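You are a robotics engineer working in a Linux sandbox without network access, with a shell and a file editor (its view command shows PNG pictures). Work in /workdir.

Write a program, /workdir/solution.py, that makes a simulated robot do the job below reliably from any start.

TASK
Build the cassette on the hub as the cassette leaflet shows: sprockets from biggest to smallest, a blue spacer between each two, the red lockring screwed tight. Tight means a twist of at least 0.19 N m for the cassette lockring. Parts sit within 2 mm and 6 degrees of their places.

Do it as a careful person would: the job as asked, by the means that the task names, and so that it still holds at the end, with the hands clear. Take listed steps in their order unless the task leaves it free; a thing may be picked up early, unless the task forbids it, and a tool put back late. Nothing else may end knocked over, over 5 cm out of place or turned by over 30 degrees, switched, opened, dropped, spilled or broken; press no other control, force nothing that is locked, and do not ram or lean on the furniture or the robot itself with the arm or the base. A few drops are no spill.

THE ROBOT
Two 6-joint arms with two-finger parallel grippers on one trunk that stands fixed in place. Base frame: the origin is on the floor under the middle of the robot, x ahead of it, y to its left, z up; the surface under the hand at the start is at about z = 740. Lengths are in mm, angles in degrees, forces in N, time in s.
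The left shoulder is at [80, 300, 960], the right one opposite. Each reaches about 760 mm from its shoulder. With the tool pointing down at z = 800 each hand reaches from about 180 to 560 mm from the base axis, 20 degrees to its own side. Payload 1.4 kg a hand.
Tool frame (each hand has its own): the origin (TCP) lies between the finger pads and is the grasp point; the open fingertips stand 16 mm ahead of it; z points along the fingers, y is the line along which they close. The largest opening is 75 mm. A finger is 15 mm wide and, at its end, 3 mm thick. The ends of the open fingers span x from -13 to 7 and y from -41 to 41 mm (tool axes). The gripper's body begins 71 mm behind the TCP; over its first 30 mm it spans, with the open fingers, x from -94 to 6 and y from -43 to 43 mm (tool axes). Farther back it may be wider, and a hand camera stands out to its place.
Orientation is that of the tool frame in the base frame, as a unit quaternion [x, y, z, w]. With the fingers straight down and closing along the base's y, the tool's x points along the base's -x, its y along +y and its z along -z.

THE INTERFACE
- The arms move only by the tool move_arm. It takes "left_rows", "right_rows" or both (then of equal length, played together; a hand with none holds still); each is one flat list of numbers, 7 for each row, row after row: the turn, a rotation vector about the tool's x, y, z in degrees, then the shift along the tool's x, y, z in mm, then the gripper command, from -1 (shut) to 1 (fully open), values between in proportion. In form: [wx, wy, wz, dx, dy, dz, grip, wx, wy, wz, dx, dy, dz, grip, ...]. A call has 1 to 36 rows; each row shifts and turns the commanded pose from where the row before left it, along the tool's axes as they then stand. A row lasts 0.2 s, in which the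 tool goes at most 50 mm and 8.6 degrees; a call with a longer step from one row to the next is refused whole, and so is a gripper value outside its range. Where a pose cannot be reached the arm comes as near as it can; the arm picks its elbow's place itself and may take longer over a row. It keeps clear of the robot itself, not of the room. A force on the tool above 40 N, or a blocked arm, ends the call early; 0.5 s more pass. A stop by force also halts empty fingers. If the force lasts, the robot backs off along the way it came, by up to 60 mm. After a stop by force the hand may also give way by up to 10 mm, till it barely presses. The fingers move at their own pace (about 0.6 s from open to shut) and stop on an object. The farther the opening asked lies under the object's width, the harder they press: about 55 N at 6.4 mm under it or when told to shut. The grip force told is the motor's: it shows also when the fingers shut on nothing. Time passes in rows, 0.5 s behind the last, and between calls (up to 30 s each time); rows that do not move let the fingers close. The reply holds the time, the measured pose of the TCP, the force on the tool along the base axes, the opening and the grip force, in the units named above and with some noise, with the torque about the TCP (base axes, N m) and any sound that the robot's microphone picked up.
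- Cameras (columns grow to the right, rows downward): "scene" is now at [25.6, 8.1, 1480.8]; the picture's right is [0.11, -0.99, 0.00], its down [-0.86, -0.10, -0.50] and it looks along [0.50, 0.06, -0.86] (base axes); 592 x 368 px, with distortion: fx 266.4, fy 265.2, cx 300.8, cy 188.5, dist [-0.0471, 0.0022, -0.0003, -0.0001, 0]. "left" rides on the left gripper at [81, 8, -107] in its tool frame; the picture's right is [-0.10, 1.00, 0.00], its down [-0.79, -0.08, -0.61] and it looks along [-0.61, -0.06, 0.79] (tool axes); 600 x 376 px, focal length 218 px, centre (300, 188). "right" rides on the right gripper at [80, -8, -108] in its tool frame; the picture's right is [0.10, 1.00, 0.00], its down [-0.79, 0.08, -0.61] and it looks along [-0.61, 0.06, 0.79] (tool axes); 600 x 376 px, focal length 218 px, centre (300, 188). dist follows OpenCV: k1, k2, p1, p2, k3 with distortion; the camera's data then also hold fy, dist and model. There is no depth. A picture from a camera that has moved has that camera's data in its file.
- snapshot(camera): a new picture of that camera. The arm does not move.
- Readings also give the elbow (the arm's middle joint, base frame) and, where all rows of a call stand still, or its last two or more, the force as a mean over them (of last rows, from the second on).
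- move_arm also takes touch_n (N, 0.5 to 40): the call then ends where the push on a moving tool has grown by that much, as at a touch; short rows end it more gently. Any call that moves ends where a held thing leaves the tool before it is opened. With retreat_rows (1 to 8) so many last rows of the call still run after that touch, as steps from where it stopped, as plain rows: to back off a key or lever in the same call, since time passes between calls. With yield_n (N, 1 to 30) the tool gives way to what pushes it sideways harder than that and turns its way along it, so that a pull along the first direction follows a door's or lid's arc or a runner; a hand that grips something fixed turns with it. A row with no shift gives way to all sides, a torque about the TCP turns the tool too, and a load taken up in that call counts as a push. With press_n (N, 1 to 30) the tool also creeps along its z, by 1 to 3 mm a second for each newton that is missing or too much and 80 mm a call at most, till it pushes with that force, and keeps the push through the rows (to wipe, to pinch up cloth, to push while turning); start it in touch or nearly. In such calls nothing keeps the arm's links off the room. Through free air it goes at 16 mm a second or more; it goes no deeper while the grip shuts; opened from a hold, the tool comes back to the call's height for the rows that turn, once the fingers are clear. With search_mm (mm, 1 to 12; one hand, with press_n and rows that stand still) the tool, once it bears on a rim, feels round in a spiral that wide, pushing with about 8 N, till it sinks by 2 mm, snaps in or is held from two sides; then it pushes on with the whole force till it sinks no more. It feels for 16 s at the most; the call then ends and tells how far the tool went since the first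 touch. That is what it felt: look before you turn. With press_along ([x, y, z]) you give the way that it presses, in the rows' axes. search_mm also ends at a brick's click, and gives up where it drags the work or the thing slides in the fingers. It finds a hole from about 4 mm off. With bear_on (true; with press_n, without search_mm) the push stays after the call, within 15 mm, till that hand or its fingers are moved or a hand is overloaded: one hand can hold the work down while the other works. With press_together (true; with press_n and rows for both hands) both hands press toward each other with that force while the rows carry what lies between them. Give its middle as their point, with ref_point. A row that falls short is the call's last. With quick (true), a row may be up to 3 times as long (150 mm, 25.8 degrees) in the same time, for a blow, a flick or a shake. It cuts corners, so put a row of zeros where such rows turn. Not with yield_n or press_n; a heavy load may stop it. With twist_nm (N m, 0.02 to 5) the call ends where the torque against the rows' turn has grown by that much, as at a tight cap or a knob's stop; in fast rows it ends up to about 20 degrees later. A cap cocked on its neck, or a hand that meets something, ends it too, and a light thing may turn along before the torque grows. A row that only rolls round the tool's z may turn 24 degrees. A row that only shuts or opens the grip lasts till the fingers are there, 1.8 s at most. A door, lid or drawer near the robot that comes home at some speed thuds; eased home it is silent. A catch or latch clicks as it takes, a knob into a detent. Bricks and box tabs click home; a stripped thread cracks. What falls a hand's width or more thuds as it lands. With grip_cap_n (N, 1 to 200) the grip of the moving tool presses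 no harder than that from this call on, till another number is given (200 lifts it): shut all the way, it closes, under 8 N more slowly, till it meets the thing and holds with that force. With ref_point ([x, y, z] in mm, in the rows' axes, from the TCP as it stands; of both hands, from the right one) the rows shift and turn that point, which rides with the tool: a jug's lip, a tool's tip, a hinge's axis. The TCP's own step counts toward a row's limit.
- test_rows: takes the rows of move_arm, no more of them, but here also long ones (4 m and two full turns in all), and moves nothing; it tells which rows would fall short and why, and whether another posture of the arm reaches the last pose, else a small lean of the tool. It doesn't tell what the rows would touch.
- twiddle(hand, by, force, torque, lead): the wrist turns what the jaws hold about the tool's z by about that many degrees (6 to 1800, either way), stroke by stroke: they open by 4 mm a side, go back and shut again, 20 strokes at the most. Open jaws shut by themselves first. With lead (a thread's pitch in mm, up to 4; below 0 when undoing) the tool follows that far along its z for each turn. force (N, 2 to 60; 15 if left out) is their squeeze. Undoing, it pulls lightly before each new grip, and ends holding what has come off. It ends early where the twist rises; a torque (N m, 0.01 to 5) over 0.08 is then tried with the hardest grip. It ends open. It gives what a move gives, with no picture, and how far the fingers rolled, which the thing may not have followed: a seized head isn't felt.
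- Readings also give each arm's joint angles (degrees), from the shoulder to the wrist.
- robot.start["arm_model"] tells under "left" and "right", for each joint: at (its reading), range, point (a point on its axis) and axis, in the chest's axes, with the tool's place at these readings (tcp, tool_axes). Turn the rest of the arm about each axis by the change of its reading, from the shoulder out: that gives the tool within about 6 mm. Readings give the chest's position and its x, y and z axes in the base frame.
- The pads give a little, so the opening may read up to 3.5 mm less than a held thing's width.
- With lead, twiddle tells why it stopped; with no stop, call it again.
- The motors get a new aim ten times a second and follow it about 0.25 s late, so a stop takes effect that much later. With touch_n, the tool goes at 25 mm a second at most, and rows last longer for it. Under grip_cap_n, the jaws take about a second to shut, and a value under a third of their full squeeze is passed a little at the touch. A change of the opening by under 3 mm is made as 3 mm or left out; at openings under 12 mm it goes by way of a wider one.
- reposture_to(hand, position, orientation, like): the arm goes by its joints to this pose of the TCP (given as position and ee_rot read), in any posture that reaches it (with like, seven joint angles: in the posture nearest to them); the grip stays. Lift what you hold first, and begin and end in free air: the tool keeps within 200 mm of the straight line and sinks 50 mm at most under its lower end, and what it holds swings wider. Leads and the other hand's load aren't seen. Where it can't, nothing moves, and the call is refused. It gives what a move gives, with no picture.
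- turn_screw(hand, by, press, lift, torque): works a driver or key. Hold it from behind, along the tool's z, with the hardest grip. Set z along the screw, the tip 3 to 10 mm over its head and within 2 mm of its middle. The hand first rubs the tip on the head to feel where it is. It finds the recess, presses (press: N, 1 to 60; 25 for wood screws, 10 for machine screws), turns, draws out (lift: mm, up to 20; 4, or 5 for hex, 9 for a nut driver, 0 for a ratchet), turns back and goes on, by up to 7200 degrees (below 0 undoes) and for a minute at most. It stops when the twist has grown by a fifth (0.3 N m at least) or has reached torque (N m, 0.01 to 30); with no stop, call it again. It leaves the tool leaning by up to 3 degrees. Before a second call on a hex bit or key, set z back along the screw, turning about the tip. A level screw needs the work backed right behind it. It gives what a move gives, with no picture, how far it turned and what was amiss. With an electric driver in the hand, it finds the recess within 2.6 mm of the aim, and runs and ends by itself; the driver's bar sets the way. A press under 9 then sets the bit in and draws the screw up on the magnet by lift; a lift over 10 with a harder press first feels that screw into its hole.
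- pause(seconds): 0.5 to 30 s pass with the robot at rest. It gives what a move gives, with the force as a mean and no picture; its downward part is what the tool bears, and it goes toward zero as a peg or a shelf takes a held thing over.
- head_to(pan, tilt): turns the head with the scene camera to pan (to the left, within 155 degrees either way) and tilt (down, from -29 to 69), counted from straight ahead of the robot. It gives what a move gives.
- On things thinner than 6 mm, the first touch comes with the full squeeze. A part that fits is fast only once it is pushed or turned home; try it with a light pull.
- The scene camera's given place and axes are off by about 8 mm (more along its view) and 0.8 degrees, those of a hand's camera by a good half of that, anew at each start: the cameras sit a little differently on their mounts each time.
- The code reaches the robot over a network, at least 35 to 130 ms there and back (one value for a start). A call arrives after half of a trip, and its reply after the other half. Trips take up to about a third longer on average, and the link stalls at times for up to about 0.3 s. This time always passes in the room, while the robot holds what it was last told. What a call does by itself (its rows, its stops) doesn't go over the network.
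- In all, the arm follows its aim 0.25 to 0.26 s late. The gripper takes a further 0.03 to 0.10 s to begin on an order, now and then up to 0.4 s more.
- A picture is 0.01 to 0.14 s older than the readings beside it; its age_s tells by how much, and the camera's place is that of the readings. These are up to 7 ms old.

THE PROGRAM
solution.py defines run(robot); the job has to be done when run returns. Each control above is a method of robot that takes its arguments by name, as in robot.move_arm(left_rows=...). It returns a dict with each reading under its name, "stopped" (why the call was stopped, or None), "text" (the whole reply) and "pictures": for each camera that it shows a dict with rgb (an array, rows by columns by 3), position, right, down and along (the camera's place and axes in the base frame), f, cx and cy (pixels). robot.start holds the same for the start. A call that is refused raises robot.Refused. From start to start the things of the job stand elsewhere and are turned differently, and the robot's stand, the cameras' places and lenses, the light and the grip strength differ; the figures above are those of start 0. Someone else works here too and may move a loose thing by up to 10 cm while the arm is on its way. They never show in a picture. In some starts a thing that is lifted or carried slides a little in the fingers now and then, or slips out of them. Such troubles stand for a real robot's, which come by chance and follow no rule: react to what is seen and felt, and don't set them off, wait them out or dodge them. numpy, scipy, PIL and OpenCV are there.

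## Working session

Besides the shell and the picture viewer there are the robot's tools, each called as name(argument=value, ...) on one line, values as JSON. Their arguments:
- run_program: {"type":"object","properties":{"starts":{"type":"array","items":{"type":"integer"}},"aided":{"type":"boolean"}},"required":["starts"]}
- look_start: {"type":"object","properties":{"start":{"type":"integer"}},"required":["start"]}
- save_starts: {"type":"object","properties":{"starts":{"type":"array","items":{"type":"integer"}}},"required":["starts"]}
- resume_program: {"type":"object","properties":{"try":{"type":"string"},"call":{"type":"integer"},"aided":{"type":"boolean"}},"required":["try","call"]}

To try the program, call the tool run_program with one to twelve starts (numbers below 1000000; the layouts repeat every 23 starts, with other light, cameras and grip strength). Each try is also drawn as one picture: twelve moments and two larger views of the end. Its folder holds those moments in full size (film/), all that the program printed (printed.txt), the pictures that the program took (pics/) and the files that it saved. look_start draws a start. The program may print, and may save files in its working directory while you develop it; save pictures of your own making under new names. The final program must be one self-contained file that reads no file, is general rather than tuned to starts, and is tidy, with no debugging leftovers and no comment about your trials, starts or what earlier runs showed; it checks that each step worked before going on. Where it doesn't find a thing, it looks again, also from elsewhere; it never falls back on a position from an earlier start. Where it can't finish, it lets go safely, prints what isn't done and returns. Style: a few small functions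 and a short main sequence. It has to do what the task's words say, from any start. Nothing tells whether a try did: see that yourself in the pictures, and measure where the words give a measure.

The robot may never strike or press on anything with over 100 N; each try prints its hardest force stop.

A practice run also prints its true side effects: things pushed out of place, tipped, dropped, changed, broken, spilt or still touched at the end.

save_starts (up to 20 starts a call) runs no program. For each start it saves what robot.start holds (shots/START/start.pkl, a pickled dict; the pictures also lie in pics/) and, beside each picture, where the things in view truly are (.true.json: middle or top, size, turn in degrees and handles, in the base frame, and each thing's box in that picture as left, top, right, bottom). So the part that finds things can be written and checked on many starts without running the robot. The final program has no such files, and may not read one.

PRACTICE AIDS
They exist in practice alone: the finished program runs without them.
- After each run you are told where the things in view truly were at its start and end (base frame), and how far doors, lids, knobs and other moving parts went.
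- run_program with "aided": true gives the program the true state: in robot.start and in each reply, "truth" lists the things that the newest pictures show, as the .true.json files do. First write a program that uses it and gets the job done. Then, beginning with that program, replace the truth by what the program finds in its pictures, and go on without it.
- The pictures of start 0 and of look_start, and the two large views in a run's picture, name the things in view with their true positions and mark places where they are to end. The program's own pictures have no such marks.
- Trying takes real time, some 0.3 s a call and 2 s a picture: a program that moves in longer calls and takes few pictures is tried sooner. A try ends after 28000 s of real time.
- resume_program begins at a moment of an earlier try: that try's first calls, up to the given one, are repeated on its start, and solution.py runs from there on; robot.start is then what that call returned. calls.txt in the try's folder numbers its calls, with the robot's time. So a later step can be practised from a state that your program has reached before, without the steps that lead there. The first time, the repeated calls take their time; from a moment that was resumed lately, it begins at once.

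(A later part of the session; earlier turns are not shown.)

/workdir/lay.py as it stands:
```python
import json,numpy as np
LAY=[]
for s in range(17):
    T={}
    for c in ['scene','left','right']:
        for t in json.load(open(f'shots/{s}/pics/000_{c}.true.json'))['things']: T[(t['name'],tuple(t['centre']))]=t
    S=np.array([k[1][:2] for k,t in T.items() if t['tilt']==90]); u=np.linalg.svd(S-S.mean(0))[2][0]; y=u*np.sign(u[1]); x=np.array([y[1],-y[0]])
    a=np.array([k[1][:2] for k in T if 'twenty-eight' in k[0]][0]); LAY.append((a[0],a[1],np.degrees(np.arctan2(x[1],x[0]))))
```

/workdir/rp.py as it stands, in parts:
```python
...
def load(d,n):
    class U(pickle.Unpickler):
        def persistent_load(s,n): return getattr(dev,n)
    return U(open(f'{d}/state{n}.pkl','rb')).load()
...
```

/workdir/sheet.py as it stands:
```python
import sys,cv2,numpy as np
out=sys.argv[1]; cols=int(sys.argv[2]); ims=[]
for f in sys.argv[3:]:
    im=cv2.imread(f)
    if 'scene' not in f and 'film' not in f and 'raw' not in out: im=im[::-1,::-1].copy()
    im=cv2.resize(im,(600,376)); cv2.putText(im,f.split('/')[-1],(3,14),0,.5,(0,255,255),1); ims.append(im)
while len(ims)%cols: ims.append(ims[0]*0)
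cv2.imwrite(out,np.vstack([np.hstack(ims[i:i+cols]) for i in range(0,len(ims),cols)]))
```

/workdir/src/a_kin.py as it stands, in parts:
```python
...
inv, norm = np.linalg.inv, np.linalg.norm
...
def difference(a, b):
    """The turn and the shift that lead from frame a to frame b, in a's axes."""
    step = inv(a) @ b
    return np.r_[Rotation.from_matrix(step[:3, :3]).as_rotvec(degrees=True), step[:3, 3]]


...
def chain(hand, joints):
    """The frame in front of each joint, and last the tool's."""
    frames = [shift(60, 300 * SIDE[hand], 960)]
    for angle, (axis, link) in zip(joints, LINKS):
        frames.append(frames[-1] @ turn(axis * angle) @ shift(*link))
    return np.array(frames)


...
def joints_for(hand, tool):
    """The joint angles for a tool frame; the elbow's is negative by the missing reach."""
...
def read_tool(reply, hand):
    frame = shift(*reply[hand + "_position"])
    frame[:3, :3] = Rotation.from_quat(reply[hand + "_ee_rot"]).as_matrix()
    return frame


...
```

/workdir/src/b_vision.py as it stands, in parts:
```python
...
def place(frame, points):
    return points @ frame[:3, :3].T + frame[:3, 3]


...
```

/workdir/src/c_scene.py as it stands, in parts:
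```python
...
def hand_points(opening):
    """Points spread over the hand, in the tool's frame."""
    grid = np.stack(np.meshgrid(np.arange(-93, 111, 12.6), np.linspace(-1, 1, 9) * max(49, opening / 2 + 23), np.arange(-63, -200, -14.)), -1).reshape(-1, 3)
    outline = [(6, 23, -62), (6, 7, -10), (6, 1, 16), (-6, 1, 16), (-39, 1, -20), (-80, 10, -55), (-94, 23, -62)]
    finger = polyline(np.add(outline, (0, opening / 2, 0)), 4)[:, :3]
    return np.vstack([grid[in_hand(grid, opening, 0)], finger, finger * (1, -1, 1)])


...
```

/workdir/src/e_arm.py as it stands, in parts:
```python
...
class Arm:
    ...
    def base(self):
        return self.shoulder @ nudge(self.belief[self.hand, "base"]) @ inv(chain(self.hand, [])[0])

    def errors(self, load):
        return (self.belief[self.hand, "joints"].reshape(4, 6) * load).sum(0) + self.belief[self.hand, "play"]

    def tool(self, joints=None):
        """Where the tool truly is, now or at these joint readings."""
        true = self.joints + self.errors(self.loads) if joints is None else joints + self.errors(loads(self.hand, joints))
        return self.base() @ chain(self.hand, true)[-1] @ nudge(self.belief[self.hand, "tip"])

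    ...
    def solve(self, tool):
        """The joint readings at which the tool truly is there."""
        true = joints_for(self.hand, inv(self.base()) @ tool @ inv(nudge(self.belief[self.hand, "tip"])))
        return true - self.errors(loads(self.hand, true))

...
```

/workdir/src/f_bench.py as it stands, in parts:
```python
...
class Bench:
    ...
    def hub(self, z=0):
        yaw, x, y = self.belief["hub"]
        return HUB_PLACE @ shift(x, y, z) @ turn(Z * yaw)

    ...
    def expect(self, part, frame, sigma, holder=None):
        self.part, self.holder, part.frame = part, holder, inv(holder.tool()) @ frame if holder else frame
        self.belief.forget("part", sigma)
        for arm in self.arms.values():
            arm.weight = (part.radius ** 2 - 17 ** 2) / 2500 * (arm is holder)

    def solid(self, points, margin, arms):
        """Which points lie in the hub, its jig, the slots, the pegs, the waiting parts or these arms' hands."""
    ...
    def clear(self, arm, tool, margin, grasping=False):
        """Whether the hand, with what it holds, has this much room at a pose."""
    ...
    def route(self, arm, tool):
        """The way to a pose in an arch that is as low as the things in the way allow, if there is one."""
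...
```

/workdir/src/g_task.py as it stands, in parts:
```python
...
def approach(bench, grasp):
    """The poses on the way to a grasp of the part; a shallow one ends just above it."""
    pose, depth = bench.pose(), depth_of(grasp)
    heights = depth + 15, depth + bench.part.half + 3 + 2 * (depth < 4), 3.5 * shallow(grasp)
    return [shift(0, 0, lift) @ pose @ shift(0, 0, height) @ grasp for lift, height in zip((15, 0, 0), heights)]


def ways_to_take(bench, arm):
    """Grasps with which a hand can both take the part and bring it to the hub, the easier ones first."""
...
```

```bash
cd /workdir && cat rp.py dev.py | head -60; ls runs/032_start14/*.pkl | tail; ls runs/032_start14/film; cat > x.py <<'E'
from rp import *
for d,c in (('runs/032_start14',248),('runs/032_start12',238)):
    b=load(d,c);a=b.arms['right']
    print(a.joints,a.errors(a.loads),b.belief['right','tip'],b.belief['right','base'])
    T=pickle.load(open(d+'/trace.pkl','rb'))
    for e in T:
        if c-5<=e['call']<=c+1: print(e['call'],e['raw'],e['q'])
    print(a.mount[:3,3],a.given_mount[:3,3])
E
python3 x.py
```

```text
# rp.py TAG RUN starts.. : replay perception on a recorded run
from dev import *
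import dev,re,os
dev.log=lambda *a:None
cv2.setNumThreads(1)
def load(d,n):
    class U(pickle.Unpickler):
        def persistent_load(s,n): return getattr(dev,n)
    return U(open(f'{d}/state{n}.pkl','rb')).load()
def pic(d,n): return dict(rgb=cv2.imread(f'{d}/p{n:04d}.png')[:,:,::-1],f=F,cx=300,cy=188)
F=pickle.load(open('shots/0/start.pkl','rb'))['pictures']['left']['f']
def replay(d,out):
    L=open(d+'/log.txt').read().split('\n');T=pickle.load(open(d+'/trace.pkl','rb'));TC={e['call']:e for e in T}
    i0=next(i for i,l in enumerate(L) if '== step' in l);c0=int(L[i0][1:L[i0].index('|')]);b=load(d,c0);b.waiting=cassette();done=c0;lastpic=0
    if hasattr(b,'stack_up'): b.hub_model=HUB
    for i,l in enumerate(L[i0:-1],i0):
        c=int(l[1:l.index('|')]);w=l.split('] ',1)[1]
        for k in range(done+1,c+1):
            if k in TC: e=TC[k];a=b.arms[e['hand']];a.note(chain(a.hand,e['q'])[-1]);a.opening=e['w'];mover=a
        done=c
        if w.startswith('== step'):
            p=b.waiting[0];b.expect(p,p.frame,[2,2,4,.5,2,1] if p.wide else [.5,.5,3,2,2,.3]);st='take';first=1
        elif w.startswith('== '): st=w.split()[1]
        elif w.startswith('pic'):
            arm=b.arms['left' if w.split()[1]=='l' else 'right'];view=b.look(arm,pic(d,c))
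        elif w.startswith('part') and c!=lastpic:
            lastpic=c;sp=c-1 in TC and TC[c-1]['rows'] in(19,27) and st=='put_on' and '==' not in L[i-2]
            if sp: b.belief.loosen('part',SLIP/3)
            if st=='take' and not p.holder and not first: b.belief.loosen('part',[.7,.7,.7,.5,.5,.5] if p.wide else [.2,.2,.7,.5,.5,.1])
            first=0
            for k in range(3):
                ok=b.match(arm,view,p.model,b.pose,.3)
                if ok or not p.holder: break
                b.belief.loosen('part',1.5*SLIP)
            if sp or st=='seated': out.append(dict(d=d,c=c,name=p.name,st=st,ok=ok,pose=inv(b.hub())@b.pose(),cam=(inv(b.hub())@arm.camera())[:3,3],seat=SEAT+sum(1.8 if q.teeth else 2.65 for q in b.stack)+(.9 if p.teeth else 1.325),hub=b.belief['hub']))
        elif w.startswith('grip (0,)') and st=='take':
            held=inv(mover.tool())@b.pose();held[1,3]=float(re.search(r'inhand \[ ?\S+ (\S+)',' '.join(L[i:i+5]))[1]) if p.wide else 0
            b.expect(p,mover.tool()@held,SLIP+(0,0,4*p.wide,0,0,0),mover)
        elif w.startswith('grip (0,)'): pass
        elif w.startswith('grip') and st=='hand_over': b.expect(p,b.pose(),[3,3,3,2,2,2],b.other(mover))
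        elif w.startswith('grip') and st=='put_on':
            b.expect(p,b.hub(b.stack_top()+p.half)@turn(Z*heading_of((inv(b.hub())@b.pose())[:3,0])),[3,3,3,.5,.5,4]);st='seated'
        elif w.startswith(('SEATED','TROUBLE')):
            if st=='put_on' and w[0]=='T': b.expect(p,b.hub(b.stack_top()+p.half)@turn(Z*heading_of((inv(b.hub())@b.pose())[:3,0])),np.ones(6))
            if st in('put_on','seated'):
                if hasattr(b,'stack_up'): b.stack_up()
                else: b.stack.append(b.waiting.pop(0))
            else: b.waiting.pop(0);b.expect(p,shift(0,0,0),np.ones(6))
            st=''
            if len(b.waiting)==1: break
    return b
if __name__=='__main__':
    exec(os.environ.get('X',''),vars(dev))
    for s in sys.argv[3:]:
        out=[];replay(f'runs/{sys.argv[2]}_start{s}',out);pickle.dump(out,open(f'v/rp_{sys.argv[1]}_{s}.pkl','wb'))
import glob,pickle,time,sys
exec(''.join(open(f).read() for f in sorted(glob.glob('src/[a-y]_*.py'))))
np.set_printoptions(precision=2,suppress=True,linewidth=200)
exec(open('lay.py').read())
def show(v,items,s=2,box=None,gamma=.7):
runs/032_start14/state251.pkl
runs/032_start14/state252.pkl
runs/032_start14/state253.pkl
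runs/032_start14/state26.pkl
runs/032_start14/state38.pkl
runs/032_start14/state59.pkl
runs/032_start14/state70.pkl
runs/032_start14/state72.pkl
runs/032_start14/state87.pkl
runs/032_start14/trace.pkl
00_0s.png
01_16s.png
02_53s.png
03_74s.png
04_95s.png
05_129s.png
06_162s.png
07_208s.png
08_247s.png
09_294s.png
10_368s.png
11_434s.png
[ 23.1   57.88 110.96 -65.97   9.83 -89.29] [ 0.18 -0.46  0.79 -6.09  0.65  0.95] [-0.18  0.4   0.02  1.17  0.6  -3.82] [ -0.06  -0.15   0.01 -22.92  -6.12   1.87]
244 [23.5, 54.7, 0.0, 128.7, -79.5, 80.4, -89.6] [ 23.53  54.71 114.94 -65.77   9.52 -89.55]
246 [23.0, 59.3, 0.0, 124.0, -79.4, 79.8, -89.7] [ 22.98  59.25 110.19 -65.65  10.09 -89.7 ]
247 [23.2, 59.1, 0.0, 124.7, -79.5, 80.3, -89.5] [ 23.11  59.13 110.96 -65.8    9.84 -89.47]
248 [23.1, 57.9, 0.0, 124.7, -79.7, 80.3, -89.2] [ 23.1   57.88 110.96 -65.97   9.83 -89.29]
249 [23.0, 57.0, 0.0, 124.9, -79.7, 80.2, -89.2] [ 23.01  57.02 111.17 -66.06   9.8  -89.14]
[ 75.3   -9.55 -97.71] [  79.83   -8.07 -108.05]
[ 21.77  50.78 113.29 -76.14  22.84 -83.66] [-0.37 -0.27 -0.    0.18 -1.51 -2.47] [-0.14  0.06 -0.18  0.57 -0.12 -2.64] [ 0.2  -0.27 -0.14 -8.85  6.64 -1.64]
233 [37.8, 40.1, 0.0, 74.3, 40.3, 88.7, 2.1] [37.81 40.12 60.59 54.01  1.3   2.05]
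234 [37.8, 38.7, 0.0, 65.6, 50.6, 88.7, 2.0] [37.81 38.81 51.59 64.45  1.21  2.14]
236 [23.1, 49.5, 0.0, 129.1, -89.7, 72.9, -88.0] [ 23.19  49.5  115.31 -75.85  16.92 -87.99]
238 [21.8, 50.7, 0.0, 127.1, -89.9, 67.1, -83.7] [ 21.77  50.78 113.29 -76.14  22.84 -83.66]
239 [19.5, 49.6, 0.0, 136.5, -88.0, 66.9, -85.0] [ 19.5   49.59 122.71 -74.17  23.15 -85.04]
[  78.61   -6.84 -106.67] [  79.55   -8.35 -108.24]
```

```bash
cd /workdir && cat src/c_scene.py; cat > x.py <<'E'
from rp import *
d='runs/032_start12'
b=load(d,238);a=b.arms['right']
T=pickle.load(open(d+'/trace.pkl','rb'))
for e in T:
    if e['call'] in(236,238,239):
        t=e['tool'];p=place(t,hand_points(46));l=place(inv(b.hub()),p)
        for m in range(-10,60,2):
            h=b.solid(p,m,())
            if h.any(): print(e['call'],m,hand_points(46)[h][:3],l[h][:3]);break
        print('hub top in tool',place(inv(t),b.hub(895)[:3,3]),place(inv(t),b.hub(850)[:3,3]))
        fr=a.base()@chain('right',e['q'])
        print(fr[:,:3,3])
E
python3 x.py; python3 sheet.py v/a.png 2 runs/032_start12/p0237.png runs/032_start12/p0300.png runs/032_start12/film/03* runs/032_start12/film/04*; ls runs/032_start12/film
```

```text
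# ---------------------------------------------------------------- the kit
# Places are given in the board's frame: x away from the robot, y to the left, z as in the base frame.

TABLE_TOP, BOARD_TOP, LEAFLETS = 740, 752, 120
SLOTS = {28: 0, 25: 248, 23: -459, 21: -218, 19: 126, 17: -336}
PEGS = {15: 175.3, 14: 267.3, 13: 85.2}
SPACER_PEGS = [(x, -244 - 75 * k) for x in (-151, -76) for k in range(4)]
ALL_PEGS = np.array(SPACER_PEGS + [(-113.7, y) for y in (4, *PEGS.values())])
MAT = (-76.5, -114, BOARD_TOP, 106.25, 421.75)
LABELS = [(-29.15, y) for y in SLOTS.values()] + [(-163.8, y) for y in PEGS.values()]
BOARD = np.vstack([rectangle(*MAT, 10, GREEN)]
                  + [hole(rectangle(x, y, BOARD_TOP + .3, 9.1, 17.1, 6.5, GREEN)) for x, y in LABELS]
                  + [circle((x, y, 765.5), 15.85, 16, LIGHT) for x, y in SPACER_PEGS])
HUB_PLACE = shift(-126.1, -114.7, 0)
SEAT, RIB_TOP, SPLINE_TOP, THREAD_TOP, ABOVE_HUB = 848.5, 885, 886.7, 894.9, 920
RING_START, RING_HOME = 896.2, 892.1
HUB_OUTLINE = [(787, 12), (790, 27), (840, 12), (842.5, 27), (SEAT, 20.5), (SPLINE_TOP, 16.8), (THREAD_TOP, 12.1), (899, 4.6)]
HUB = np.vstack([rectangle(0, 0, 762.2, 47.5, 59.1, 6, half=8.8), circle(Z * 789.1, 26.8, 40, half=1.6),
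                 circle(Z * 841.1, 26.8, 48, half=1.3), circle(Z * 890.5, 12.05, 48, half=4.3),
                 hole(circle(Z * 896.6, 4.7, 16, LIGHT, -1.75))])


def in_box(points, middle, half, margin):
    return (abs(points - middle) < np.add(half, margin)).all(-1)


def in_hub(points, outline, margin):
    """Which points (hub frame) lie in a body of revolution, given as (top, radius) from the bottom up."""
    tops, radii = np.transpose(outline)
    height, distance = points[..., 2:], norm(points[..., :2], axis=-1, keepdims=True)
    return ((height < tops + margin) & (height > np.r_[0, tops[:-1]] - abs(margin)) & (distance < radii + margin)).any(-1)


def in_hand(points, opening, margin):
    """Which points (tool frame) lie in the fingers, the gripper's body or its camera."""
    x, y, z = points[..., 0], abs(points[..., 1]), points[..., 2]
    heights = -62, -52, -10, 10, 16
    fingers = ((abs(z + 23) < 39 + margin) & (x < 6.5 + margin) & (x > np.interp(z, heights, (-80, -70, -31, -13, -6)) - margin)
               & (y > opening / 2 - margin) & (y < opening / 2 + np.interp(z, heights, (23, 23, 7, 3.5, 2.4)) + margin))
    boxes = ((-43, 0, -78), (51, max(50, opening / 2 + 24), 17)), ((-44, 0, -145), (38, 38, 55)), ((55, 0, -118), (55, 32, 27))
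    return fingers | np.any([in_box(points, *box, margin) for box in boxes], 0)


def hand_points(opening):
    """Points spread over the hand, in the tool's frame."""
    grid = np.stack(np.meshgrid(np.arange(-93, 111, 12.6), np.linspace(-1, 1, 9) * max(49, opening / 2 + 23), np.arange(-63, -200, -14.)), -1).reshape(-1, 3)
    outline = [(6, 23, -62), (6, 7, -10), (6, 1, 16), (-6, 1, 16), (-39, 1, -20), (-80, 10, -55), (-94, 23, -62)]
    finger = polyline(np.add(outline, (0, opening / 2, 0)), 4)[:, :3]
    return np.vstack([grid[in_hand(grid, opening, 0)], finger, finger * (1, -1, 1)])


def scene_pixels(picture, points):
    axes = np.array([picture["right"], picture["down"], picture["along"]])
    seen = (points - picture["position"]) @ axes.T
    flat = (seen[..., :2] / np.maximum(seen[..., 2:], 1)).clip(-2, 2)
    k1, k2 = picture.get("dist", (0, 0))[:2]
    square = (flat ** 2).sum(-1, keepdims=True)
    focal = picture["f"], picture.get("fy", picture["f"])
    return np.float32(flat * (1 + k1 * square + k2 * square ** 2) * focal + (picture["cx"] - .5, picture["cy"] - .5))


def find_board(picture):
    """The board's frame in the base frame, from the green mat in a scene picture, and how well it matches."""
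    green = tones(cv2.GaussianBlur(np.float32(picture["rgb"]), (0, 0), .7))[0]
    grid = np.stack(np.meshgrid(np.arange(100, 850, 4.), np.arange(-800, 800, 4.), BOARD_TOP, indexing="ij"), -1)[:, :, 0]
    template = np.pad(np.pad(np.full((47, 205), .1, np.float32), 3, constant_values=1), 3, constant_values=-1)
    found = []
    for yaw in np.arange(-30, 30.1, .5):
        points = place(turn(Z * yaw), grid)
        match = cv2.matchTemplate(cv2.remap(green, scene_pixels(picture, points), None, cv2.INTER_LINEAR), template, cv2.TM_CCORR)
        x, y, _ = points[tuple(np.add(np.unravel_index(match.argmax(), match.shape), np.array(template.shape) // 2))]
        found.append((shift(x, y, 0) @ turn(Z * yaw) @ shift(-MAT[0], -MAT[1], 0), match.max() / template.clip(0).sum()))
    return max(found, key=lambda entry: entry[1])
236 4 [[-92.6  44.7 -61.3]] [[-12.22 -62.68 846.13]]
hub top in tool [-131.63   -4.2   -10.78] [-132.41   40.79  -11.37]
[[-512.6  -432.85  958.36]
 [-494.56 -424.23  958.48]
 [-314.23 -338.24 1131.06]
 [-253.52 -308.86  888.  ]
 [-186.78 -276.95  889.76]
 [-186.78 -276.95  889.76]
 [ -34.59 -197.22  892.3 ]]
238 4 [[-93.   49.  -63. ]
 [-89.8  42.1 -59.9]
 [-92.6  44.7 -61.3]] [[-13.79 -62.09 846.65]
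 [ -9.27 -62.58 853.5 ]
 [-12.27 -61.44 850.99]]
hub top in tool [-129.37    4.51   -7.49] [-127.12   49.42   -9.22]
[[-512.6  -432.85  958.36]
 [-494.35 -424.68  958.48]
 [-308.46 -341.66 1126.55]
 [-244.18 -312.49  884.39]
 [-176.71 -282.26  887.47]
 [-176.71 -282.26  887.47]
 [ -31.34 -190.67  889.74]]
239 42 [[-93.   -24.5  -63.  ]
 [-93.   -12.25 -63.  ]
 [-58.04 -28.18 -36.25]] [[ -37.03  -93.83  888.76]
 [ -38.91  -94.07  876.66]
 [   6.43 -101.23  885.89]]
hub top in tool [-137.45  -38.17   26.73] [-133.39    6.29   32.39]
[[-512.6  -432.85  958.36]
 [-494.04 -425.4   958.47]
 [-308.26 -351.16 1130.72]
 [-275.75 -337.66  880.95]
 [-207.71 -310.34  870.9 ]
 [-207.71 -310.34  870.9 ]
 [ -61.25 -224.58  844.08]]
00_0s.png
01_44s.png
02_82s.png
03_140s.png
04_212s.png
05_311s.png
06_442s.png
07_642s.png
08_838s.png
09_1037s.png
10_1221s.png
11_1404s.png
```

View /workdir/v/a.png

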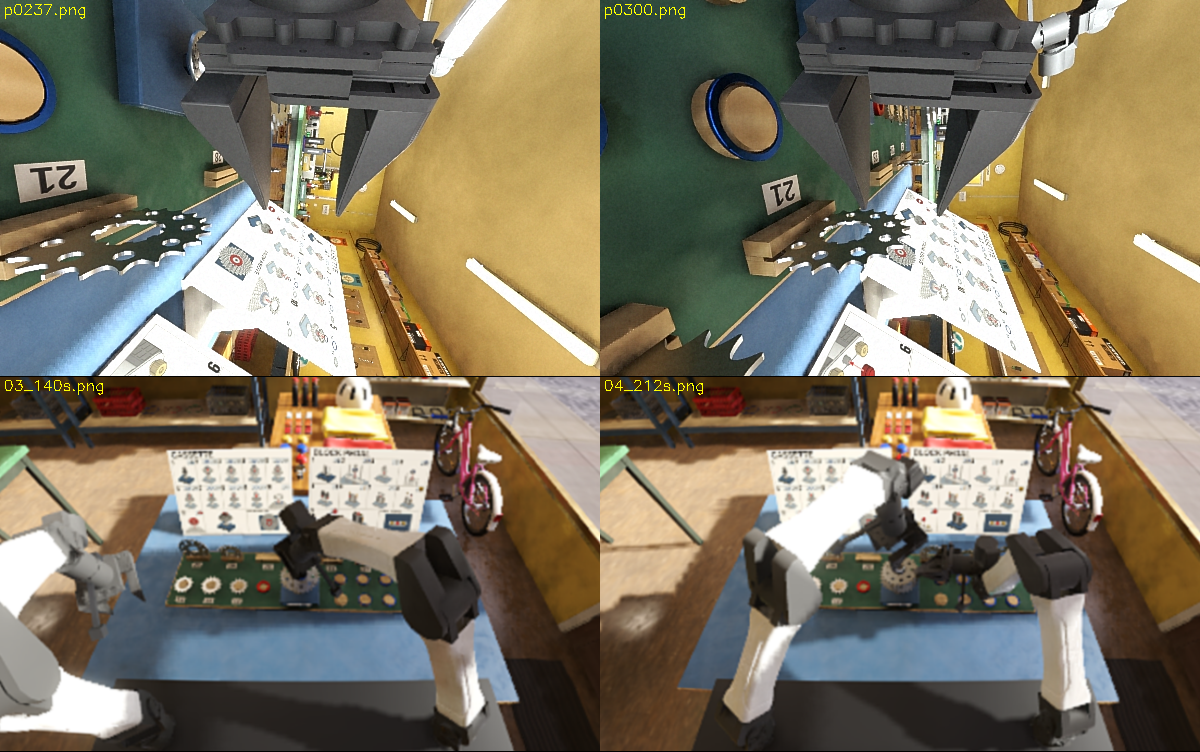

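```bash
cd /workdir && cat > x.py <<'E'
from rp import *
import dev
d='runs/032_start12'
b=load(d,235);a=b.arms['right'];p=b.waiting[0]
b.expect(p,p.home,[2,2,4,.5,2,1])
opts=sorted([o for arm in b.arms.values() for o in islice(ways_to_take(b,arm),40)],key=itemgetter(0))
for c,arm,g in opts[:12]: 
    t=approach(b,g);print(round(c),arm.hand,arm.solve(t[-1]),arm.solve(t[0]),[max(m for m in range(0,41) if m==0 or not b.solid(place(x,hand_points(46)),m,()).any()) for x in t])
c,arm,g=opts[0];arm.asked=p.opening
path=b.route(arm,approach(b,g)[0])
for q in path:
    t=arm.tool(q);print(q.round(),t[:3,3].round(),max(m for m in range(0,41) if m==0 or b.clear(arm,t,m)),place(inv(b.hub())@t,np.array([-93,49,-63.])).round())
E
python3 x.py
```

```text
25 right [ 20.88  56.91 106.97 -65.03  16.26 -91.11] [ 22.66  52.   114.96 -68.14  14.52 -90.81] [11, 8, 10]
27 right [ 20.2   56.6  107.09 -65.53  17.59 -85.26] [ 21.96  51.63 115.27 -68.77  15.84 -84.99] [14, 13, 15]
29 right [ 20.91  54.64 107.17 -60.51  16.1  -89.86] [ 22.72  49.5  115.25 -63.49  14.33 -89.49] [10, 8, 11]
35 right [ 21.5   56.52 107.13 -65.43  13.29 -85.1 ] [ 23.37  51.55 115.24 -68.58  11.45 -84.81] [8, 8, 11]
36 right [ 20.1   54.34 107.25 -60.96  17.78 -84.11] [ 21.9   49.14 115.52 -64.06  16.02 -83.75] [14, 13, 15]
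39 right [ 19.36  56.43 107.12 -66.15  19.24 -79.43] [ 21.11  51.39 115.5  -69.52  17.51 -79.18] [18, 17, 15]
40 right [ 20.66  56.06 107.29 -65.57  14.98 -79.36] [ 22.51  51.01 115.58 -68.83  13.16 -79.09] [12, 11, 14]
43 right [ 20.91  52.49 107.11 -55.84  16.01 -88.62] [ 22.75  47.12 115.26 -58.68  14.22 -88.16] [10, 7, 11]
43 right [ 21.4   54.21 107.3  -60.77  13.5  -83.9 ] [ 23.29  49.   115.49 -63.77  11.65 -83.53] [9, 8, 11]
47 right [ 21.95  55.75 107.26 -64.86  10.73 -79.26] [ 23.89  50.69 115.47 -68.     8.81 -78.97] [6, 7, 10]
48 right [  22.06   55.5   106.85  -59.79   13.77 -101.46] [  23.86   50.52  114.57  -62.56   12.02 -101.05] [3, 2, 2]
55 right [ 22.85  55.45 106.9  -60.91  10.52 -95.29] [ 24.76  50.43 114.74 -63.74   8.66 -94.9 ] [3, 3, 3]
[38. 39. 51. 65.  1.  2.] [-128. -117.  934.] 22 [   8.   73. 1030.]
[38. 38. 50. 66.  1.  1.] [-127. -118.  939.] 23 [   7.   72. 1036.]
[37. 37. 51. 65.  2. -0.] [-125. -119.  944.] 28 [   6.   70. 1041.]
[37. 36. 52. 64.  2. -2.] [-123. -122.  948.] 32 [   4.   68. 1045.]
[37. 34. 54. 62.  2. -5.] [-121. -124.  952.] 35 [   1.   65. 1049.]
[37. 33. 57. 59.  2. -7.] [-118. -127.  954.] 37 [  -2.   61. 1052.]
[ 36.  31.  60.  56.   3. -10.] [-115. -131.  956.] 38 [  -6.   56. 1053.]
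[ 36.  29.  64.  52.   3. -14.] [-111. -135.  958.] 39 [ -10.   51. 1054.]
[ 35.  27.  68.  48.   4. -18.] [-107. -139.  958.] 38 [ -14.   46. 1053.]
[ 35.  25.  72.  44.   4. -21.] [-103. -143.  958.] 37 [ -19.   40. 1050.]
[ 34.  23.  76.  38.   5. -26.] [ -99. -148.  957.] 35 [ -24.   33. 1046.]
[ 33.  21.  81.  33.   5. -30.] [ -94. -153.  955.] 32 [ -28.   26. 1040.]
[ 33.  20.  85.  27.   6. -34.] [ -89. -158.  952.] 31 [ -33.   18. 1032.]
[ 32.  19.  90.  21.   6. -39.] [ -85. -163.  949.] 31 [ -37.   11. 1023.]
[ 31.  18.  94.  15.   7. -44.] [ -80. -168.  945.] 34 [ -40.    3. 1011.]
[ 31.  18.  99.   8.   7. -48.] [ -75. -174.  941.] 35 [-42.  -5. 998.]
[ 30.  18. 103.   1.   8. -53.] [ -70. -179.  935.] 37 [-44. -13. 984.]
[ 29.  19. 106.  -6.   9. -58.] [ -65. -184.  930.] 38 [-45. -20. 969.]
[ 28.  20. 109. -14.   9. -62.] [ -61. -189.  923.] 36 [-44. -28. 953.]
[ 28.  22. 112. -21.  10. -66.] [ -56. -193.  917.] 35 [-43. -35. 936.]
[ 27.  25. 114. -28.  11. -70.] [ -52. -198.  909.] 33 [-41. -42. 919.]
[ 26.  28. 116. -35.  11. -74.] [ -48. -202.  902.] 30 [-38. -48. 902.]
[ 25.  31. 117. -42.  12. -78.] [ -45. -206.  894.] 23 [-35. -54. 886.]
[ 25.  35. 117. -48.  13. -81.] [ -41. -210.  887.] 14 [-31. -59. 870.]
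[ 24.  39. 118. -53.  13. -84.] [ -38. -213.  879.] 8 [-28. -64. 855.]
[ 24.  42. 117. -58.  14. -86.] [ -36. -215.  871.] 10 [-24. -68. 841.]
[ 23.  45. 117. -61.  14. -88.] [ -34. -218.  863.] 11 [-21. -72. 828.]
[ 23.  48. 116. -65.  14. -90.] [ -32. -219.  856.] 11 [-19. -74. 818.]
[ 23.  50. 116. -67.  14. -91.] [ -32. -220.  849.] 10 [-17. -75. 808.]
[ 23.  52. 115. -68.  15. -91.] [ -31. -220.  842.] 11 [-17. -76. 801.]
```

```bash
cd /workdir && cat > x.py <<'E'
from rp import *
for d in sorted(glob.glob('runs/032_start*'))+sorted(glob.glob('runs/029_start*')):
    cs=sorted(int(re.findall(r'state(\d+)',f)[0]) for f in glob.glob(d+'/state*.pkl'))
    b=load(d,cs[-1]);T=pickle.load(open(d+'/trace.pkl','rb'))
    out=[]
    for h,a in b.arms.items():
        E=b.belief[h,'joints'].reshape(4,6);Q=np.array([e['q'] for e in T if e['hand']==h]);C=np.array([e['cmd'] for e in T if e['hand']==h])
        i=Q[:,3].argmin();j=Q[:,3].argmax()
        out+=[h[0],E[0].round(1),E[1:,3].round(1),'%.0f %.1f|%.0f %.1f'%(Q[i,3],C[i,3]-Q[i,3],Q[j,3],C[j,3]-Q[j,3])]
    print(d[-2:],*[' '.join(str(o).split()) for o in out])
E
python3 x.py; grep -H MISS runs/032_start*/log.txt | sed 's/runs.032_start//; s/.log.txt//' 
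```

```text
11 l [ 0.2 -0.3 1.7 -4. -0.4 -1.6] [ 0.3 0. -0.4] -64 -0.5|99 0.2 r [ 0.1 -0.4 0.9 3.2 0.4 0.7] [-0.2 0. -0.8] -70 0.0|87 1.5
12 l [-0.8 0.2 0.7 0.7 1.6 -0.9] [ 0.4 0. -0.3] -63 -0.2|98 0.7 r [-0.3 -1.1 0.6 0.2 -1.6 -2.8] [-0.4 0.1 -0.7] -76 9.0|98 -0.1
14 l [ 0.4 0. -0.1 0.9 -0.8 -0.4] [ 0.4 0. -0.2] -66 -0.5|92 -0.2 r [ 0.1 -0.6 1.1 -6.9 0.5 0.8] [-0. 0. -1.2] -66 -7.8|95 0.4
15 l [ 1. -0.2 1.2 2.8 -1.6 -0.7] [ 0.4 0.1 -0.4] -68 0.2|98 0.6 r [ 1. -0.4 1. -0. -1.5 0. ] [-0.2 -0. -0.8] -72 -0.6|83 0.5
16 l [ 0.1 -0.7 1.5 2.4 0.4 2.4] [ 0.7 0. -0.1] -67 0.7|92 1.1 r [ 0.1 -0.5 0.6 1.3 -0.8 -4.6] [-0.4 0. -0.9] -69 -0.5|77 0.0
69 l [ 0.4 -0.3 1.1 4.3 1.2 -1.1] [ 0.4 0. -0.4] -70 -0.7|97 5.6 r [ 0.5 -0.7 0.5 -1. -0.4 -1. ] [-0.1 -0. -0.6] -70 0.7|98 2.0
70 l [-0.2 -0.2 1.1 -0.1 -0.2 1.1] [ 0.3 0. -0.5] -66 0.8|97 1.3 r [-0.1 -0.2 1.1 2.9 -0.9 -1.2] [-0.2 0. -0.7] -70 0.6|92 0.5
71 l [-0.1 0.1 0.6 0.2 -1.3 1.7] [-0.2 0. -0.5] -65 0.0|84 0.6 r [-0.2 -1.6 2.1 -4.5 -0.7 -0.5] [-0.9 0.1 -0.9] -68 -0.3|98 0.7
72 l [ 0.9 -0.5 1.4 4. -3.2 -0.5] [ 0.5 0.1 -0.3] -66 -0.4|97 0.0 r [ 0.2 -0.7 0.9 -2.3 0.4 -3.8] [-0.6 -0. -0.9] -69 -0.6|92 -0.5
75 l [-0.8 0.2 0.7 -1.5 2.6 -2.5] [ 0.2 -0. -0.5] -64 -0.6|99 -0.9 r [-0.1 -0.7 1. -1. -1.4 -1.6] [-0.1 0. -0.7] -71 0.7|97 1.0
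78 l [ 0.4 0.9 0.8 -1.5 -2. -0.7] [ 0.4 0.1 -0.2] -61 -0.4|98 1.7 r [-0.2 0.7 0.1 0.2 -0.5 2.4] [-0. 0.1 -0.8] 14 -65.6|94 1.2
82 l [-0.1 -0. 0.8 -0.3 3. 6.3] [ 0.5 0.1 -0.1] -72 0.8|99 0.3 r [ 0.8 -0.7 1.8 4.1 -2. 0.3] [-0.3 0. -0.9] -69 -0.3|84 0.4
23 l [ 0.4 -0.3 0.9 4.3 1.3 -1.2] [ 0.3 0.2 -0.5] -70 -0.3|94 -0.3 r [ 0.4 -1.1 0.7 -0.7 -0.5 -0.7] [-0.7 0.1 -1. ] -70 0.3|98 2.0
24 l [-0.4 -0.3 1.2 0. -0.1 0.9] [ 0.1 0.2 -0.5] -66 -0.3|94 2.7 r [ 0.3 -0.9 1.3 3.3 -1. -0.9] [-0.5 0. -1. ] -74 0.2|94 0.2
25 l [ 0.3 -0. 1.1 0. -1.2 1.6] [ 0.1 0. -0.5] -65 -0.2|86 0.1 r [ 0.2 -1.3 2.2 -4.2 -0.7 -0.4] [-0.7 -0. -1.1] -68 0.1|99 0.8
26 l [ 0. -1. 1.5 4.1 -3. -0.8] [ 0.3 0.1 -0.3] -66 -0.5|96 1.4 r [-0.5 -1.1 1.2 -2.4 0.3 -4. ] [-0.6 0. -0.9] -68 0.4|92 1.4
27 l [-0.1 0.7 0.4 -1.5 -0.5 1.8] [ 0.3 -0. -0.4] -61 -0.7|99 -0.9 r [ 0.7 -0.5 1.4 1. -1.3 -1.1] [-0.5 0. -1. ] -72 -0.5|91 0.3
28 l [ 0. -0.6 1.3 -3.6 2.9 3.2] [ 0.2 0. -0.5] -63 0.2|99 0.3 r [ 0.8 -0.7 1.3 3.2 -2.2 0.4] [-0.6 0. -1. ] -72 -0.7|97 0.6
29 l [-0.8 -0.3 0.8 -1.5 2.7 -2.7] [ 0. -0. -0.5] -64 -0.4|98 1.4 r [-0.1 -1.2 1.4 -0.6 -1.5 -1.3] [-0.5 0.1 -1. ] -72 -0.8|96 0.5
30 l [ 0.6 0.9 1. 4.8 -0.2 0.3] [ 0.6 0.1 -0.2] -67 0.1|77 0.2 r [ 0.7 -1. 1.1 -0.3 -0.2 -2.9] [-0.2 0. -0.8] -67 1.8|98 0.7
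31 l [-0.5 -0.4 0.7 -2.6 1.2 -1.6] [-0. 0. -0.6] -66 -0.7|96 0.4 r [ 0.3 -0.9 1. 0.5 0. 2. ] [-0.6 0. -1. ] -71 0.2|89 1.2
32 l [ 0.5 0.4 0.6 -0.9 -1.9 -0.5] [-0.2 -0.1 -0.6] -66 -0.2|98 -1.4 r [ 0.6 -0.5 1.2 -0. -0.8 2.1] [-0.6 0. -1. ] -69 0.1|99 7.2
33 l [ 0.2 -0.5 0.5 -0.3 -0.5 -2.3] [ 0.3 0. -0.4] -64 -0.2|97 0.2 r [ 0.8 -1.1 0.7 3. 0.2 -2.7] [-0.6 0. -1. ] -71 -0.2|98 2.3
36 l [-0.4 -0.7 1.3 -0.1 3.1 6.4] [ 0.4 0.1 -0.3] -69 -0.4|97 -0.1 r [ 0.3 -0.9 2. 4.5 -2.1 0.2] [-0.6 0. -1. ] -70 0.0|94 4.3
12:[236|389] MISS [-9.6 2.6 -0.4 9.5 50.4 -8. ]
12:[241|401] MISS [ -2.2 0.7 -1.3 -10.5 0.3 5.4]
14:[244|418] MISS [ 2.4 -0.2 -0.7 -1.6 -9.4 1.1]
14:[246|419] MISS [ 2.1 0.1 0.1 -0.6 -10. -2.3]
14:[247|420] MISS [ 2.6 -0.1 -0.2 -0.2 -12.8 0.7]
14:[256|434] MISS [ 5.5 5. -0.2 -4. 11.5 -6.2]
```

```bash
cd /workdir && ls shots; cat > x.py <<'E'
import pickle
for s in (0,12,14):
    d=pickle.load(open(f'shots/{s}/start.pkl','rb'))
    m=d['arm_model']['right']
    print(s,[(j['at'],j['range']) for j in m['joints']] if 'joints' in m else m)
T=pickle.load(open('runs/032_start14/trace.pkl','rb'))
for e in T:
    if e['call'] in(247,248): print([l for l in e['text'].split('\n') if not l.startswith('left')])
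E
python3 x.py; python3 sheet.py v/a.png 2 runs/032_start14/p0245.png runs/032_start14/film/11*
```

```text
0
1
10
11
12
13
14
15
16
2
3
4
5
6
7
8
9
0 {'at': [-21.69, 6.18, 0.0, 95.21, 78.42, 90.94, -21.38], 'range': [[-148.0, 173.0], [-88.0, 118.0], [0.0, 0.0], [2.0, 175.0], [-88.0, 88.0], [2.0, 178.0], [-118.0, 118.0]], 'point': [[60.0, -300.0, -40.9], [78.6, -307.4, 0.0], [78.6, -307.4, 0.0], [105.0, -317.9, 262.5], [339.2, -411.0, 272.9], [376.1, -425.7, 199.0], [339.3, -411.7, 163.6]], 'axis': [[0.0, 0.0, 1.0], [0.3695, 0.9292, 0.0], [0.0, 0.0, 0.0], [0.3695, 0.9292, 0.0], [0.3695, 0.9292, 0.0], [-0.9292, 0.3695, -0.0032], [-0.0031, -0.0165, -0.9999]], 'slides': [False, False, False, False, False, False, False], 'tcp': [294.9, -413.6, 32.7], 'tool_axes': [[-1.0, 0.0053, 0.003], [0.0053, 0.9999, -0.0165], [-0.0031, -0.0165, -0.9999]]}
12 {'at': [-24.55, 5.91, 0.0, 95.49, 78.13, 90.74, -24.36], 'range': [[-148.0, 173.0], [-88.0, 118.0], [0.0, 0.0], [2.0, 175.0], [-88.0, 88.0], [2.0, 178.0], [-118.0, 118.0]], 'point': [[60.0, -300.0, -40.9], [78.2, -308.3, 0.0], [78.2, -308.3, 0.0], [102.9, -319.6, 262.6], [332.2, -424.3, 273.0], [368.6, -441.0, 199.3], [332.8, -425.1, 163.7]], 'axis': [[0.0, 0.0, 1.0], [0.4155, 0.9096, 0.0], [0.0, 0.0, 0.0], [0.4155, 0.9096, 0.0], [0.4155, 0.9096, 0.0], [-0.9096, 0.4155, -0.0082], [0.0021, -0.0152, -0.9999]], 'slides': [False, False, False, False, False, False, False], 'tcp': [289.0, -426.9, 32.6], 'tool_axes': [[-1.0, 0.0035, -0.0021], [0.0035, 0.9999, -0.0151], [0.0021, -0.0152, -0.9999]]}
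14 {'at': [-24.62, 5.85, 0.0, 95.45, 78.22, 90.77, -24.2], 'range': [[-148.0, 173.0], [-88.0, 118.0], [0.0, 0.0], [2.0, 175.0], [-88.0, 88.0], [2.0, 178.0], [-118.0, 118.0]], 'point': [[60.0, -300.0, -40.9], [78.2, -308.3, 0.0], [78.2, -308.3, 0.0], [102.7, -319.5, 262.6], [331.8, -424.5, 273.4], [368.2, -441.2, 199.8], [332.4, -425.3, 164.2]], 'axis': [[0.0, 0.0, 1.0], [0.4165, 0.9091, 0.0], [0.0, 0.0, 0.0], [0.4165, 0.9091, 0.0], [0.4165, 0.9091, 0.0], [-0.9091, 0.4165, -0.0084], [0.0021, -0.0156, -0.9999]], 'slides': [False, False, False, False, False, False, False], 'tcp': [288.7, -427.0, 33.1], 'tool_axes': [[-1.0, 0.0073, -0.0022], [0.0074, 0.9999, -0.0156], [0.0021, -0.0156, -0.9999]]}
['time: 420.2', 'right_position: [551.0, -106.7, 786.0]', 'right_ee_rot: [0.684, -0.393, 0.278, -0.549]', 'right_contact_force: [5.7, 2.1, -4.2]', 'right_ft_torque: [-0.34, 0.75, -0.01]', 'right_gripper_width: 47.2', 'right_gripper_force: 0.0', 'right_joint angles: [23.2, 59.1, 0.0, 124.7, -79.5, 80.3, -89.5]', 'right_elbow: [287.0, -203.2, 1096.0]', "right joints allow a turn about the tool's z of: [200.0, -10.0]", 'chest position: [-0.1, 0.2, 959.8]', 'chest axes: [[1.0, 0.0, 0.0], [0.0, 1.0, 0.0], [0.0, 0.0, 1.0]]', 'head pan, tilt: [-3.3, 56.6]']
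['time: 421.2', 'right_position: [554.6, -105.3, 797.8]', 'right_ee_rot: [0.677, -0.389, 0.283, -0.557]', 'right_contact_force: [3.6, 1.2, -0.9]', 'right_ft_torque: [-0.37, 0.87, -0.01]', 'right_gripper_width: 47.2', 'right_gripper_force: 0.1', 'right_joint angles: [23.1, 57.9, 0.0, 124.7, -79.7, 80.3, -89.2]', 'right_elbow: [284.0, -203.9, 1100.0]', 'right hand out of reach, approached as far as the arm can: row 2 (row 2: joint 4 at its end (1 is at the shoulder); short by 7.0 mm and 2.0 degrees)', "right joints allow a turn about the tool's z of: [200.0, 0.0]", 'chest position: [-0.1, 0.2, 959.8]', 'chest axes: [[1.0, 0.0, 0.0], [0.0, 1.0, 0.0], [0.0, 0.0, 1.0]]', 'head pan, tilt: [-3.3, 56.6]']
```

View /workdir/v/a.png

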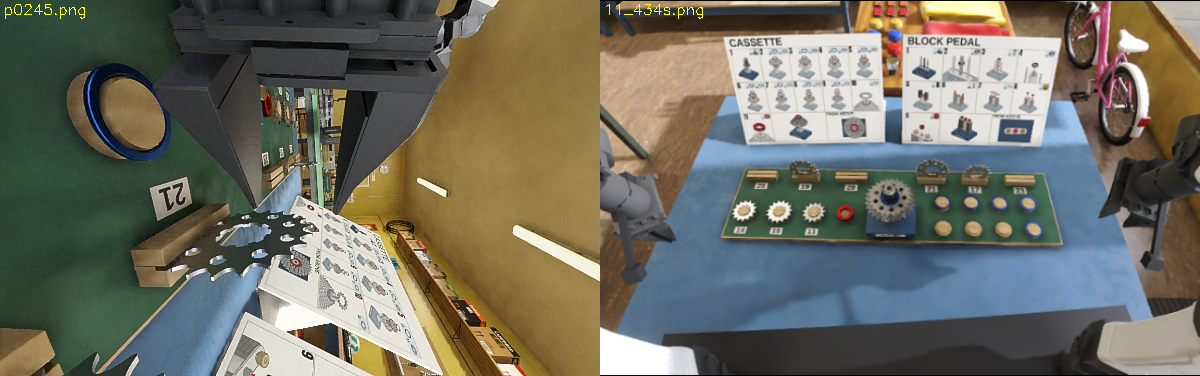

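```bash
cd /workdir && cat mk.sh && cat src/a_kin.py > solution.py && cat >> solution.py <<'E'
def run(robot):
    np.set_printoptions(precision=2,suppress=True,linewidth=200)
    def show(tag,r):
        odd=[l[:170] for l in r['text'].split('\n') if not l.startswith(('time','left_','right_','chest','head pan','left joints allow','right joints allow'))]
        print(tag,r['time'],joints_for('right',read_tool(r,'right')),r['right_gripper_width'],odd);return r
    def sync(r):
        try: return show('sync',robot.reposture_to(hand='right',position=r['right_position'],orientation=r['right_ee_rot'],like=r['right_joint angles']))
        except robot.Refused as e: print('refused',e);return r
    def go(a,b,n):
        rows=[]
        for k in range(n): rows+=[*difference(chain('right',a+(b-a)*k/n)[-1],chain('right',a+(b-a)*(k+1)/n)[-1]),0.]
        print('aim',b);return show('go',robot.move_arm(right_rows=[float(x) for x in rows]))
    q=lambda r:joints_for('right',read_tool(r,'right'))
    r=show('start',robot.start);a=q(r);r=sync(r)
    r=go(a,np.array([-10,15,90,40,10,-30.]),20);a=q(r);r=sync(r)
    r=go(a,np.array([-10,15,90,40,10,-30.]),2)
    r=go(np.array([-10,15,90,40,10,-30.]),np.array([-10,15,110,-82,10,-60.]),30);a=q(r);r=sync(r)
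    r=go(a,np.array([-10,15,110,-60,10,-60.]),10)
E
```

```text
cat src/[a-z]_*.py > solution.py && python3 -c "import ast;ast.parse(open('solution.py').read())"
```

run_program(starts=[14,12])

```text
start 14: the program ran to its end; ended at 17 s after 7 calls; force stops 0; side effects: none; picture: runs/033_start14/film.png
truly, at the start (base frame, mm): twenty-eight tooth sprocket middle [570.0, 111.0, 811.0], turned -95.0 degrees; cassette spacer middle [474.0, -126.0, 763.0], turned -95.0 degrees; twenty-five tooth sprocket middle [590.0, 358.0, 805.0], turned -95.0 degrees; cassette spacer middle [467.0, -201.0, 763.0], turned -95.0 degrees; twenty-three tooth sprocket middle [531.0, -346.0, 801.0], turned -95.0 degrees; cassette spacer middle [461.0, -276.0, 763.0], turned -95.0 degrees; twenty-one tooth sprocket middle [551.0, -106.0, 797.0], turned -95.0 degrees; cassette spacer middle [455.0, -350.0, 763.0], turned -95.0 degrees; nineteen tooth sprocket middle [580.0, 237.0, 793.0], turned -95.0 degrees; cassette spacer middle [399.0, -120.0, 763.0], turned -95.0 degrees; seventeen tooth sprocket middle [542.0, -224.0, 789.0], turned -95.0 degrees; cassette spacer middle [393.0, -195.0, 763.0], turned -95.0 degrees; fifteen tooth sprocket middle [471.0, 294.0, 763.0], turned 10.0 degrees; cassette spacer middle [386.0, -269.0, 763.0], turned -95.0 degrees; fourteen tooth sprocket middle [478.0, 386.0, 763.0], turned 3.0 degrees; cassette spacer middle [380.0, -344.0, 763.0], turned -95.0 degrees
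truly, at the end (base frame, mm): twenty-eight tooth sprocket middle [570.0, 111.0, 811.0], turned -95.0 degrees; cassette spacer middle [474.0, -126.0, 763.0], turned -95.0 degrees; twenty-five tooth sprocket middle [590.0, 358.0, 805.0], turned -95.0 degrees; cassette spacer middle [467.0, -201.0, 763.0], turned -95.0 degrees; twenty-three tooth sprocket middle [531.0, -346.0, 801.0], turned -95.0 degrees; cassette spacer middle [461.0, -276.0, 763.0], turned -95.0 degrees; twenty-one tooth sprocket middle [551.0, -106.0, 797.0], turned -95.0 degrees; cassette spacer middle [455.0, -350.0, 763.0], turned -95.0 degrees; nineteen tooth sprocket middle [580.0, 237.0, 793.0], turned -95.0 degrees; cassette spacer middle [399.0, -120.0, 763.0], turned -95.0 degrees; seventeen tooth sprocket middle [542.0, -224.0, 789.0], turned -95.0 degrees; cassette spacer middle [393.0, -195.0, 763.0], turned -95.0 degrees; fifteen tooth sprocket middle [471.0, 294.0, 763.0], turned 10.0 degrees; cassette spacer middle [386.0, -269.0, 763.0], turned -95.0 degrees; fourteen tooth sprocket middle [478.0, 386.0, 763.0], turned 3.0 degrees; cassette spacer middle [380.0, -344.0, 763.0], turned -95.0 degrees
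start 0.0 [-24.6    5.9   81.7   91.92  -0.79 -24.14] 75.0 []
sync 0.8 [-24.6    5.9   81.7   91.92  -0.79 -24.14] 75.0 []
aim [-10.  15.  90.  40.  10. -30.]
go 5.4 [-10.3   14.72  89.38  40.63   9.6  -29.58] 37.9 []
sync 6.3 [-10.38  14.78  89.37  40.54   9.51 -29.57] 37.9 []
aim [-10.  15.  90.  40.  10. -30.]
go 7.3 [-10.1   14.74  89.61  40.11   9.56 -29.74] 37.9 []
aim [-10.  15. 110. -82.  10. -60.]
go 13.8 [-10.1   14.55 108.05 -69.41  10.11 -57.71] 37.9 ['right hand out of reach, approached as far as the arm can: row 29 (row 29: joint 4 at its end (1 is at the shoulder); short by 9.0 mm and 3.0 degrees)']
sync 14.6 [-10.01  14.59 107.98 -69.2    9.95 -57.74] 37.9 []
aim [-10.  15. 110. -60.  10. -60.]
go 17.3 [ -9.95  14.8  109.41 -60.94   9.83 -59.45] 37.9 []

start 12: the program ran to its end; ended at 17 s after 7 calls; force stops 0; side effects: none; picture: runs/033_start12/film.png
truly, at the start (base frame, mm): twenty-eight tooth sprocket middle [584.0, 121.0, 811.0], turned -92.0 degrees; cassette spacer middle [500.0, -121.0, 763.0], turned -92.0 degrees; twenty-five tooth sprocket middle [591.0, 369.0, 805.0], turned -92.0 degrees; cassette spacer middle [498.0, -196.0, 763.0], turned -92.0 degrees; twenty-three tooth sprocket middle [570.0, -338.0, 801.0], turned -92.0 degrees; cassette spacer middle [496.0, -271.0, 763.0], turned -92.0 degrees; twenty-one tooth sprocket middle [577.0, -97.0, 797.0], turned -92.0 degrees; cassette spacer middle [494.0, -346.0, 763.0], turned -92.0 degrees; nineteen tooth sprocket middle [587.0, 247.0, 793.0], turned -92.0 degrees; cassette spacer middle [425.0, -119.0, 763.0], turned -92.0 degrees; seventeen tooth sprocket middle [574.0, -215.0, 789.0], turned -92.0 degrees; cassette spacer middle [423.0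, -194.0, 763.0], turned -92.0 degrees; fifteen tooth sprocket middle [475.0, 298.0, 763.0], turned 13.0 degrees; cassette spacer middle [421.0, -269.0, 763.0], turned -92.0 degrees; fourteen tooth sprocket middle [478.0, 390.0, 763.0], turned 6.0 degrees; cassette spacer middle [419.0, -344.0, 763.0], turned -92.0 degrees
truly, at the end (base frame, mm): twenty-eight tooth sprocket middle [584.0, 121.0, 811.0], turned -92.0 degrees; cassette spacer middle [500.0, -121.0, 763.0], turned -92.0 degrees; twenty-five tooth sprocket middle [591.0, 369.0, 805.0], turned -92.0 degrees; cassette spacer middle [498.0, -196.0, 763.0], turned -92.0 degrees; twenty-three tooth sprocket middle [570.0, -338.0, 801.0], turned -92.0 degrees; cassette spacer middle [496.0, -271.0, 763.0], turned -92.0 degrees; twenty-one tooth sprocket middle [577.0, -97.0, 797.0], turned -92.0 degrees; cassette spacer middle [494.0, -346.0, 763.0], turned -92.0 degrees; nineteen tooth sprocket middle [587.0, 247.0, 793.0], turned -92.0 degrees; cassette spacer middle [425.0, -119.0, 763.0], turned -92.0 degrees; seventeen tooth sprocket middle [574.0, -215.0, 789.0], turned -92.0 degrees; cassette spacer middle [423.0, -194.0, 763.0], turned -92.0 degrees; fifteen tooth sprocket middle [475.0, 298.0, 763.0], turned 13.0 degrees; cassette spacer middle [421.0, -269.0, 763.0], turned -92.0 degrees; fourteen tooth sprocket middle [478.0, 390.0, 763.0], turned 6.0 degrees; cassette spacer middle [419.0, -344.0, 763.0], turned -92.0 degrees
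start 0.0 [-24.53   5.88  81.81  91.82  -0.79 -24.3 ] 75.0 []
sync 0.8 [-24.52   5.9   81.79  91.83  -0.79 -24.29] 75.0 []
aim [-10.  15.  90.  40.  10. -30.]
go 5.3 [-10.18  14.35  89.39  40.76   9.33 -29.78] 38.1 []
sync 6.1 [-10.27  14.29  89.48  40.63   9.39 -29.73] 38.1 []
aim [-10.  15.  90.  40.  10. -30.]
go 7.1 [-10.11  14.32  89.83  40.03   9.52 -29.65] 38.1 []
aim [-10.  15. 110. -82.  10. -60.]
go 13.5 [ -9.84  14.76 108.05 -73.67   9.71 -58.27] 38.1 ['right hand out of reach, approached as far as the arm can: row 29 (row 29: joint 4 at its end (1 is at the shoulder); short by 10.0 mm and 3.0 degrees)']
sync 14.2 [ -9.99  14.79 107.95 -73.65   9.78 -58.26] 38.1 []
aim [-10.  15. 110. -60.  10. -60.]
go 16.8 [-10.12  14.82 109.41 -60.64  10.01 -59.87] 38.1 []
```

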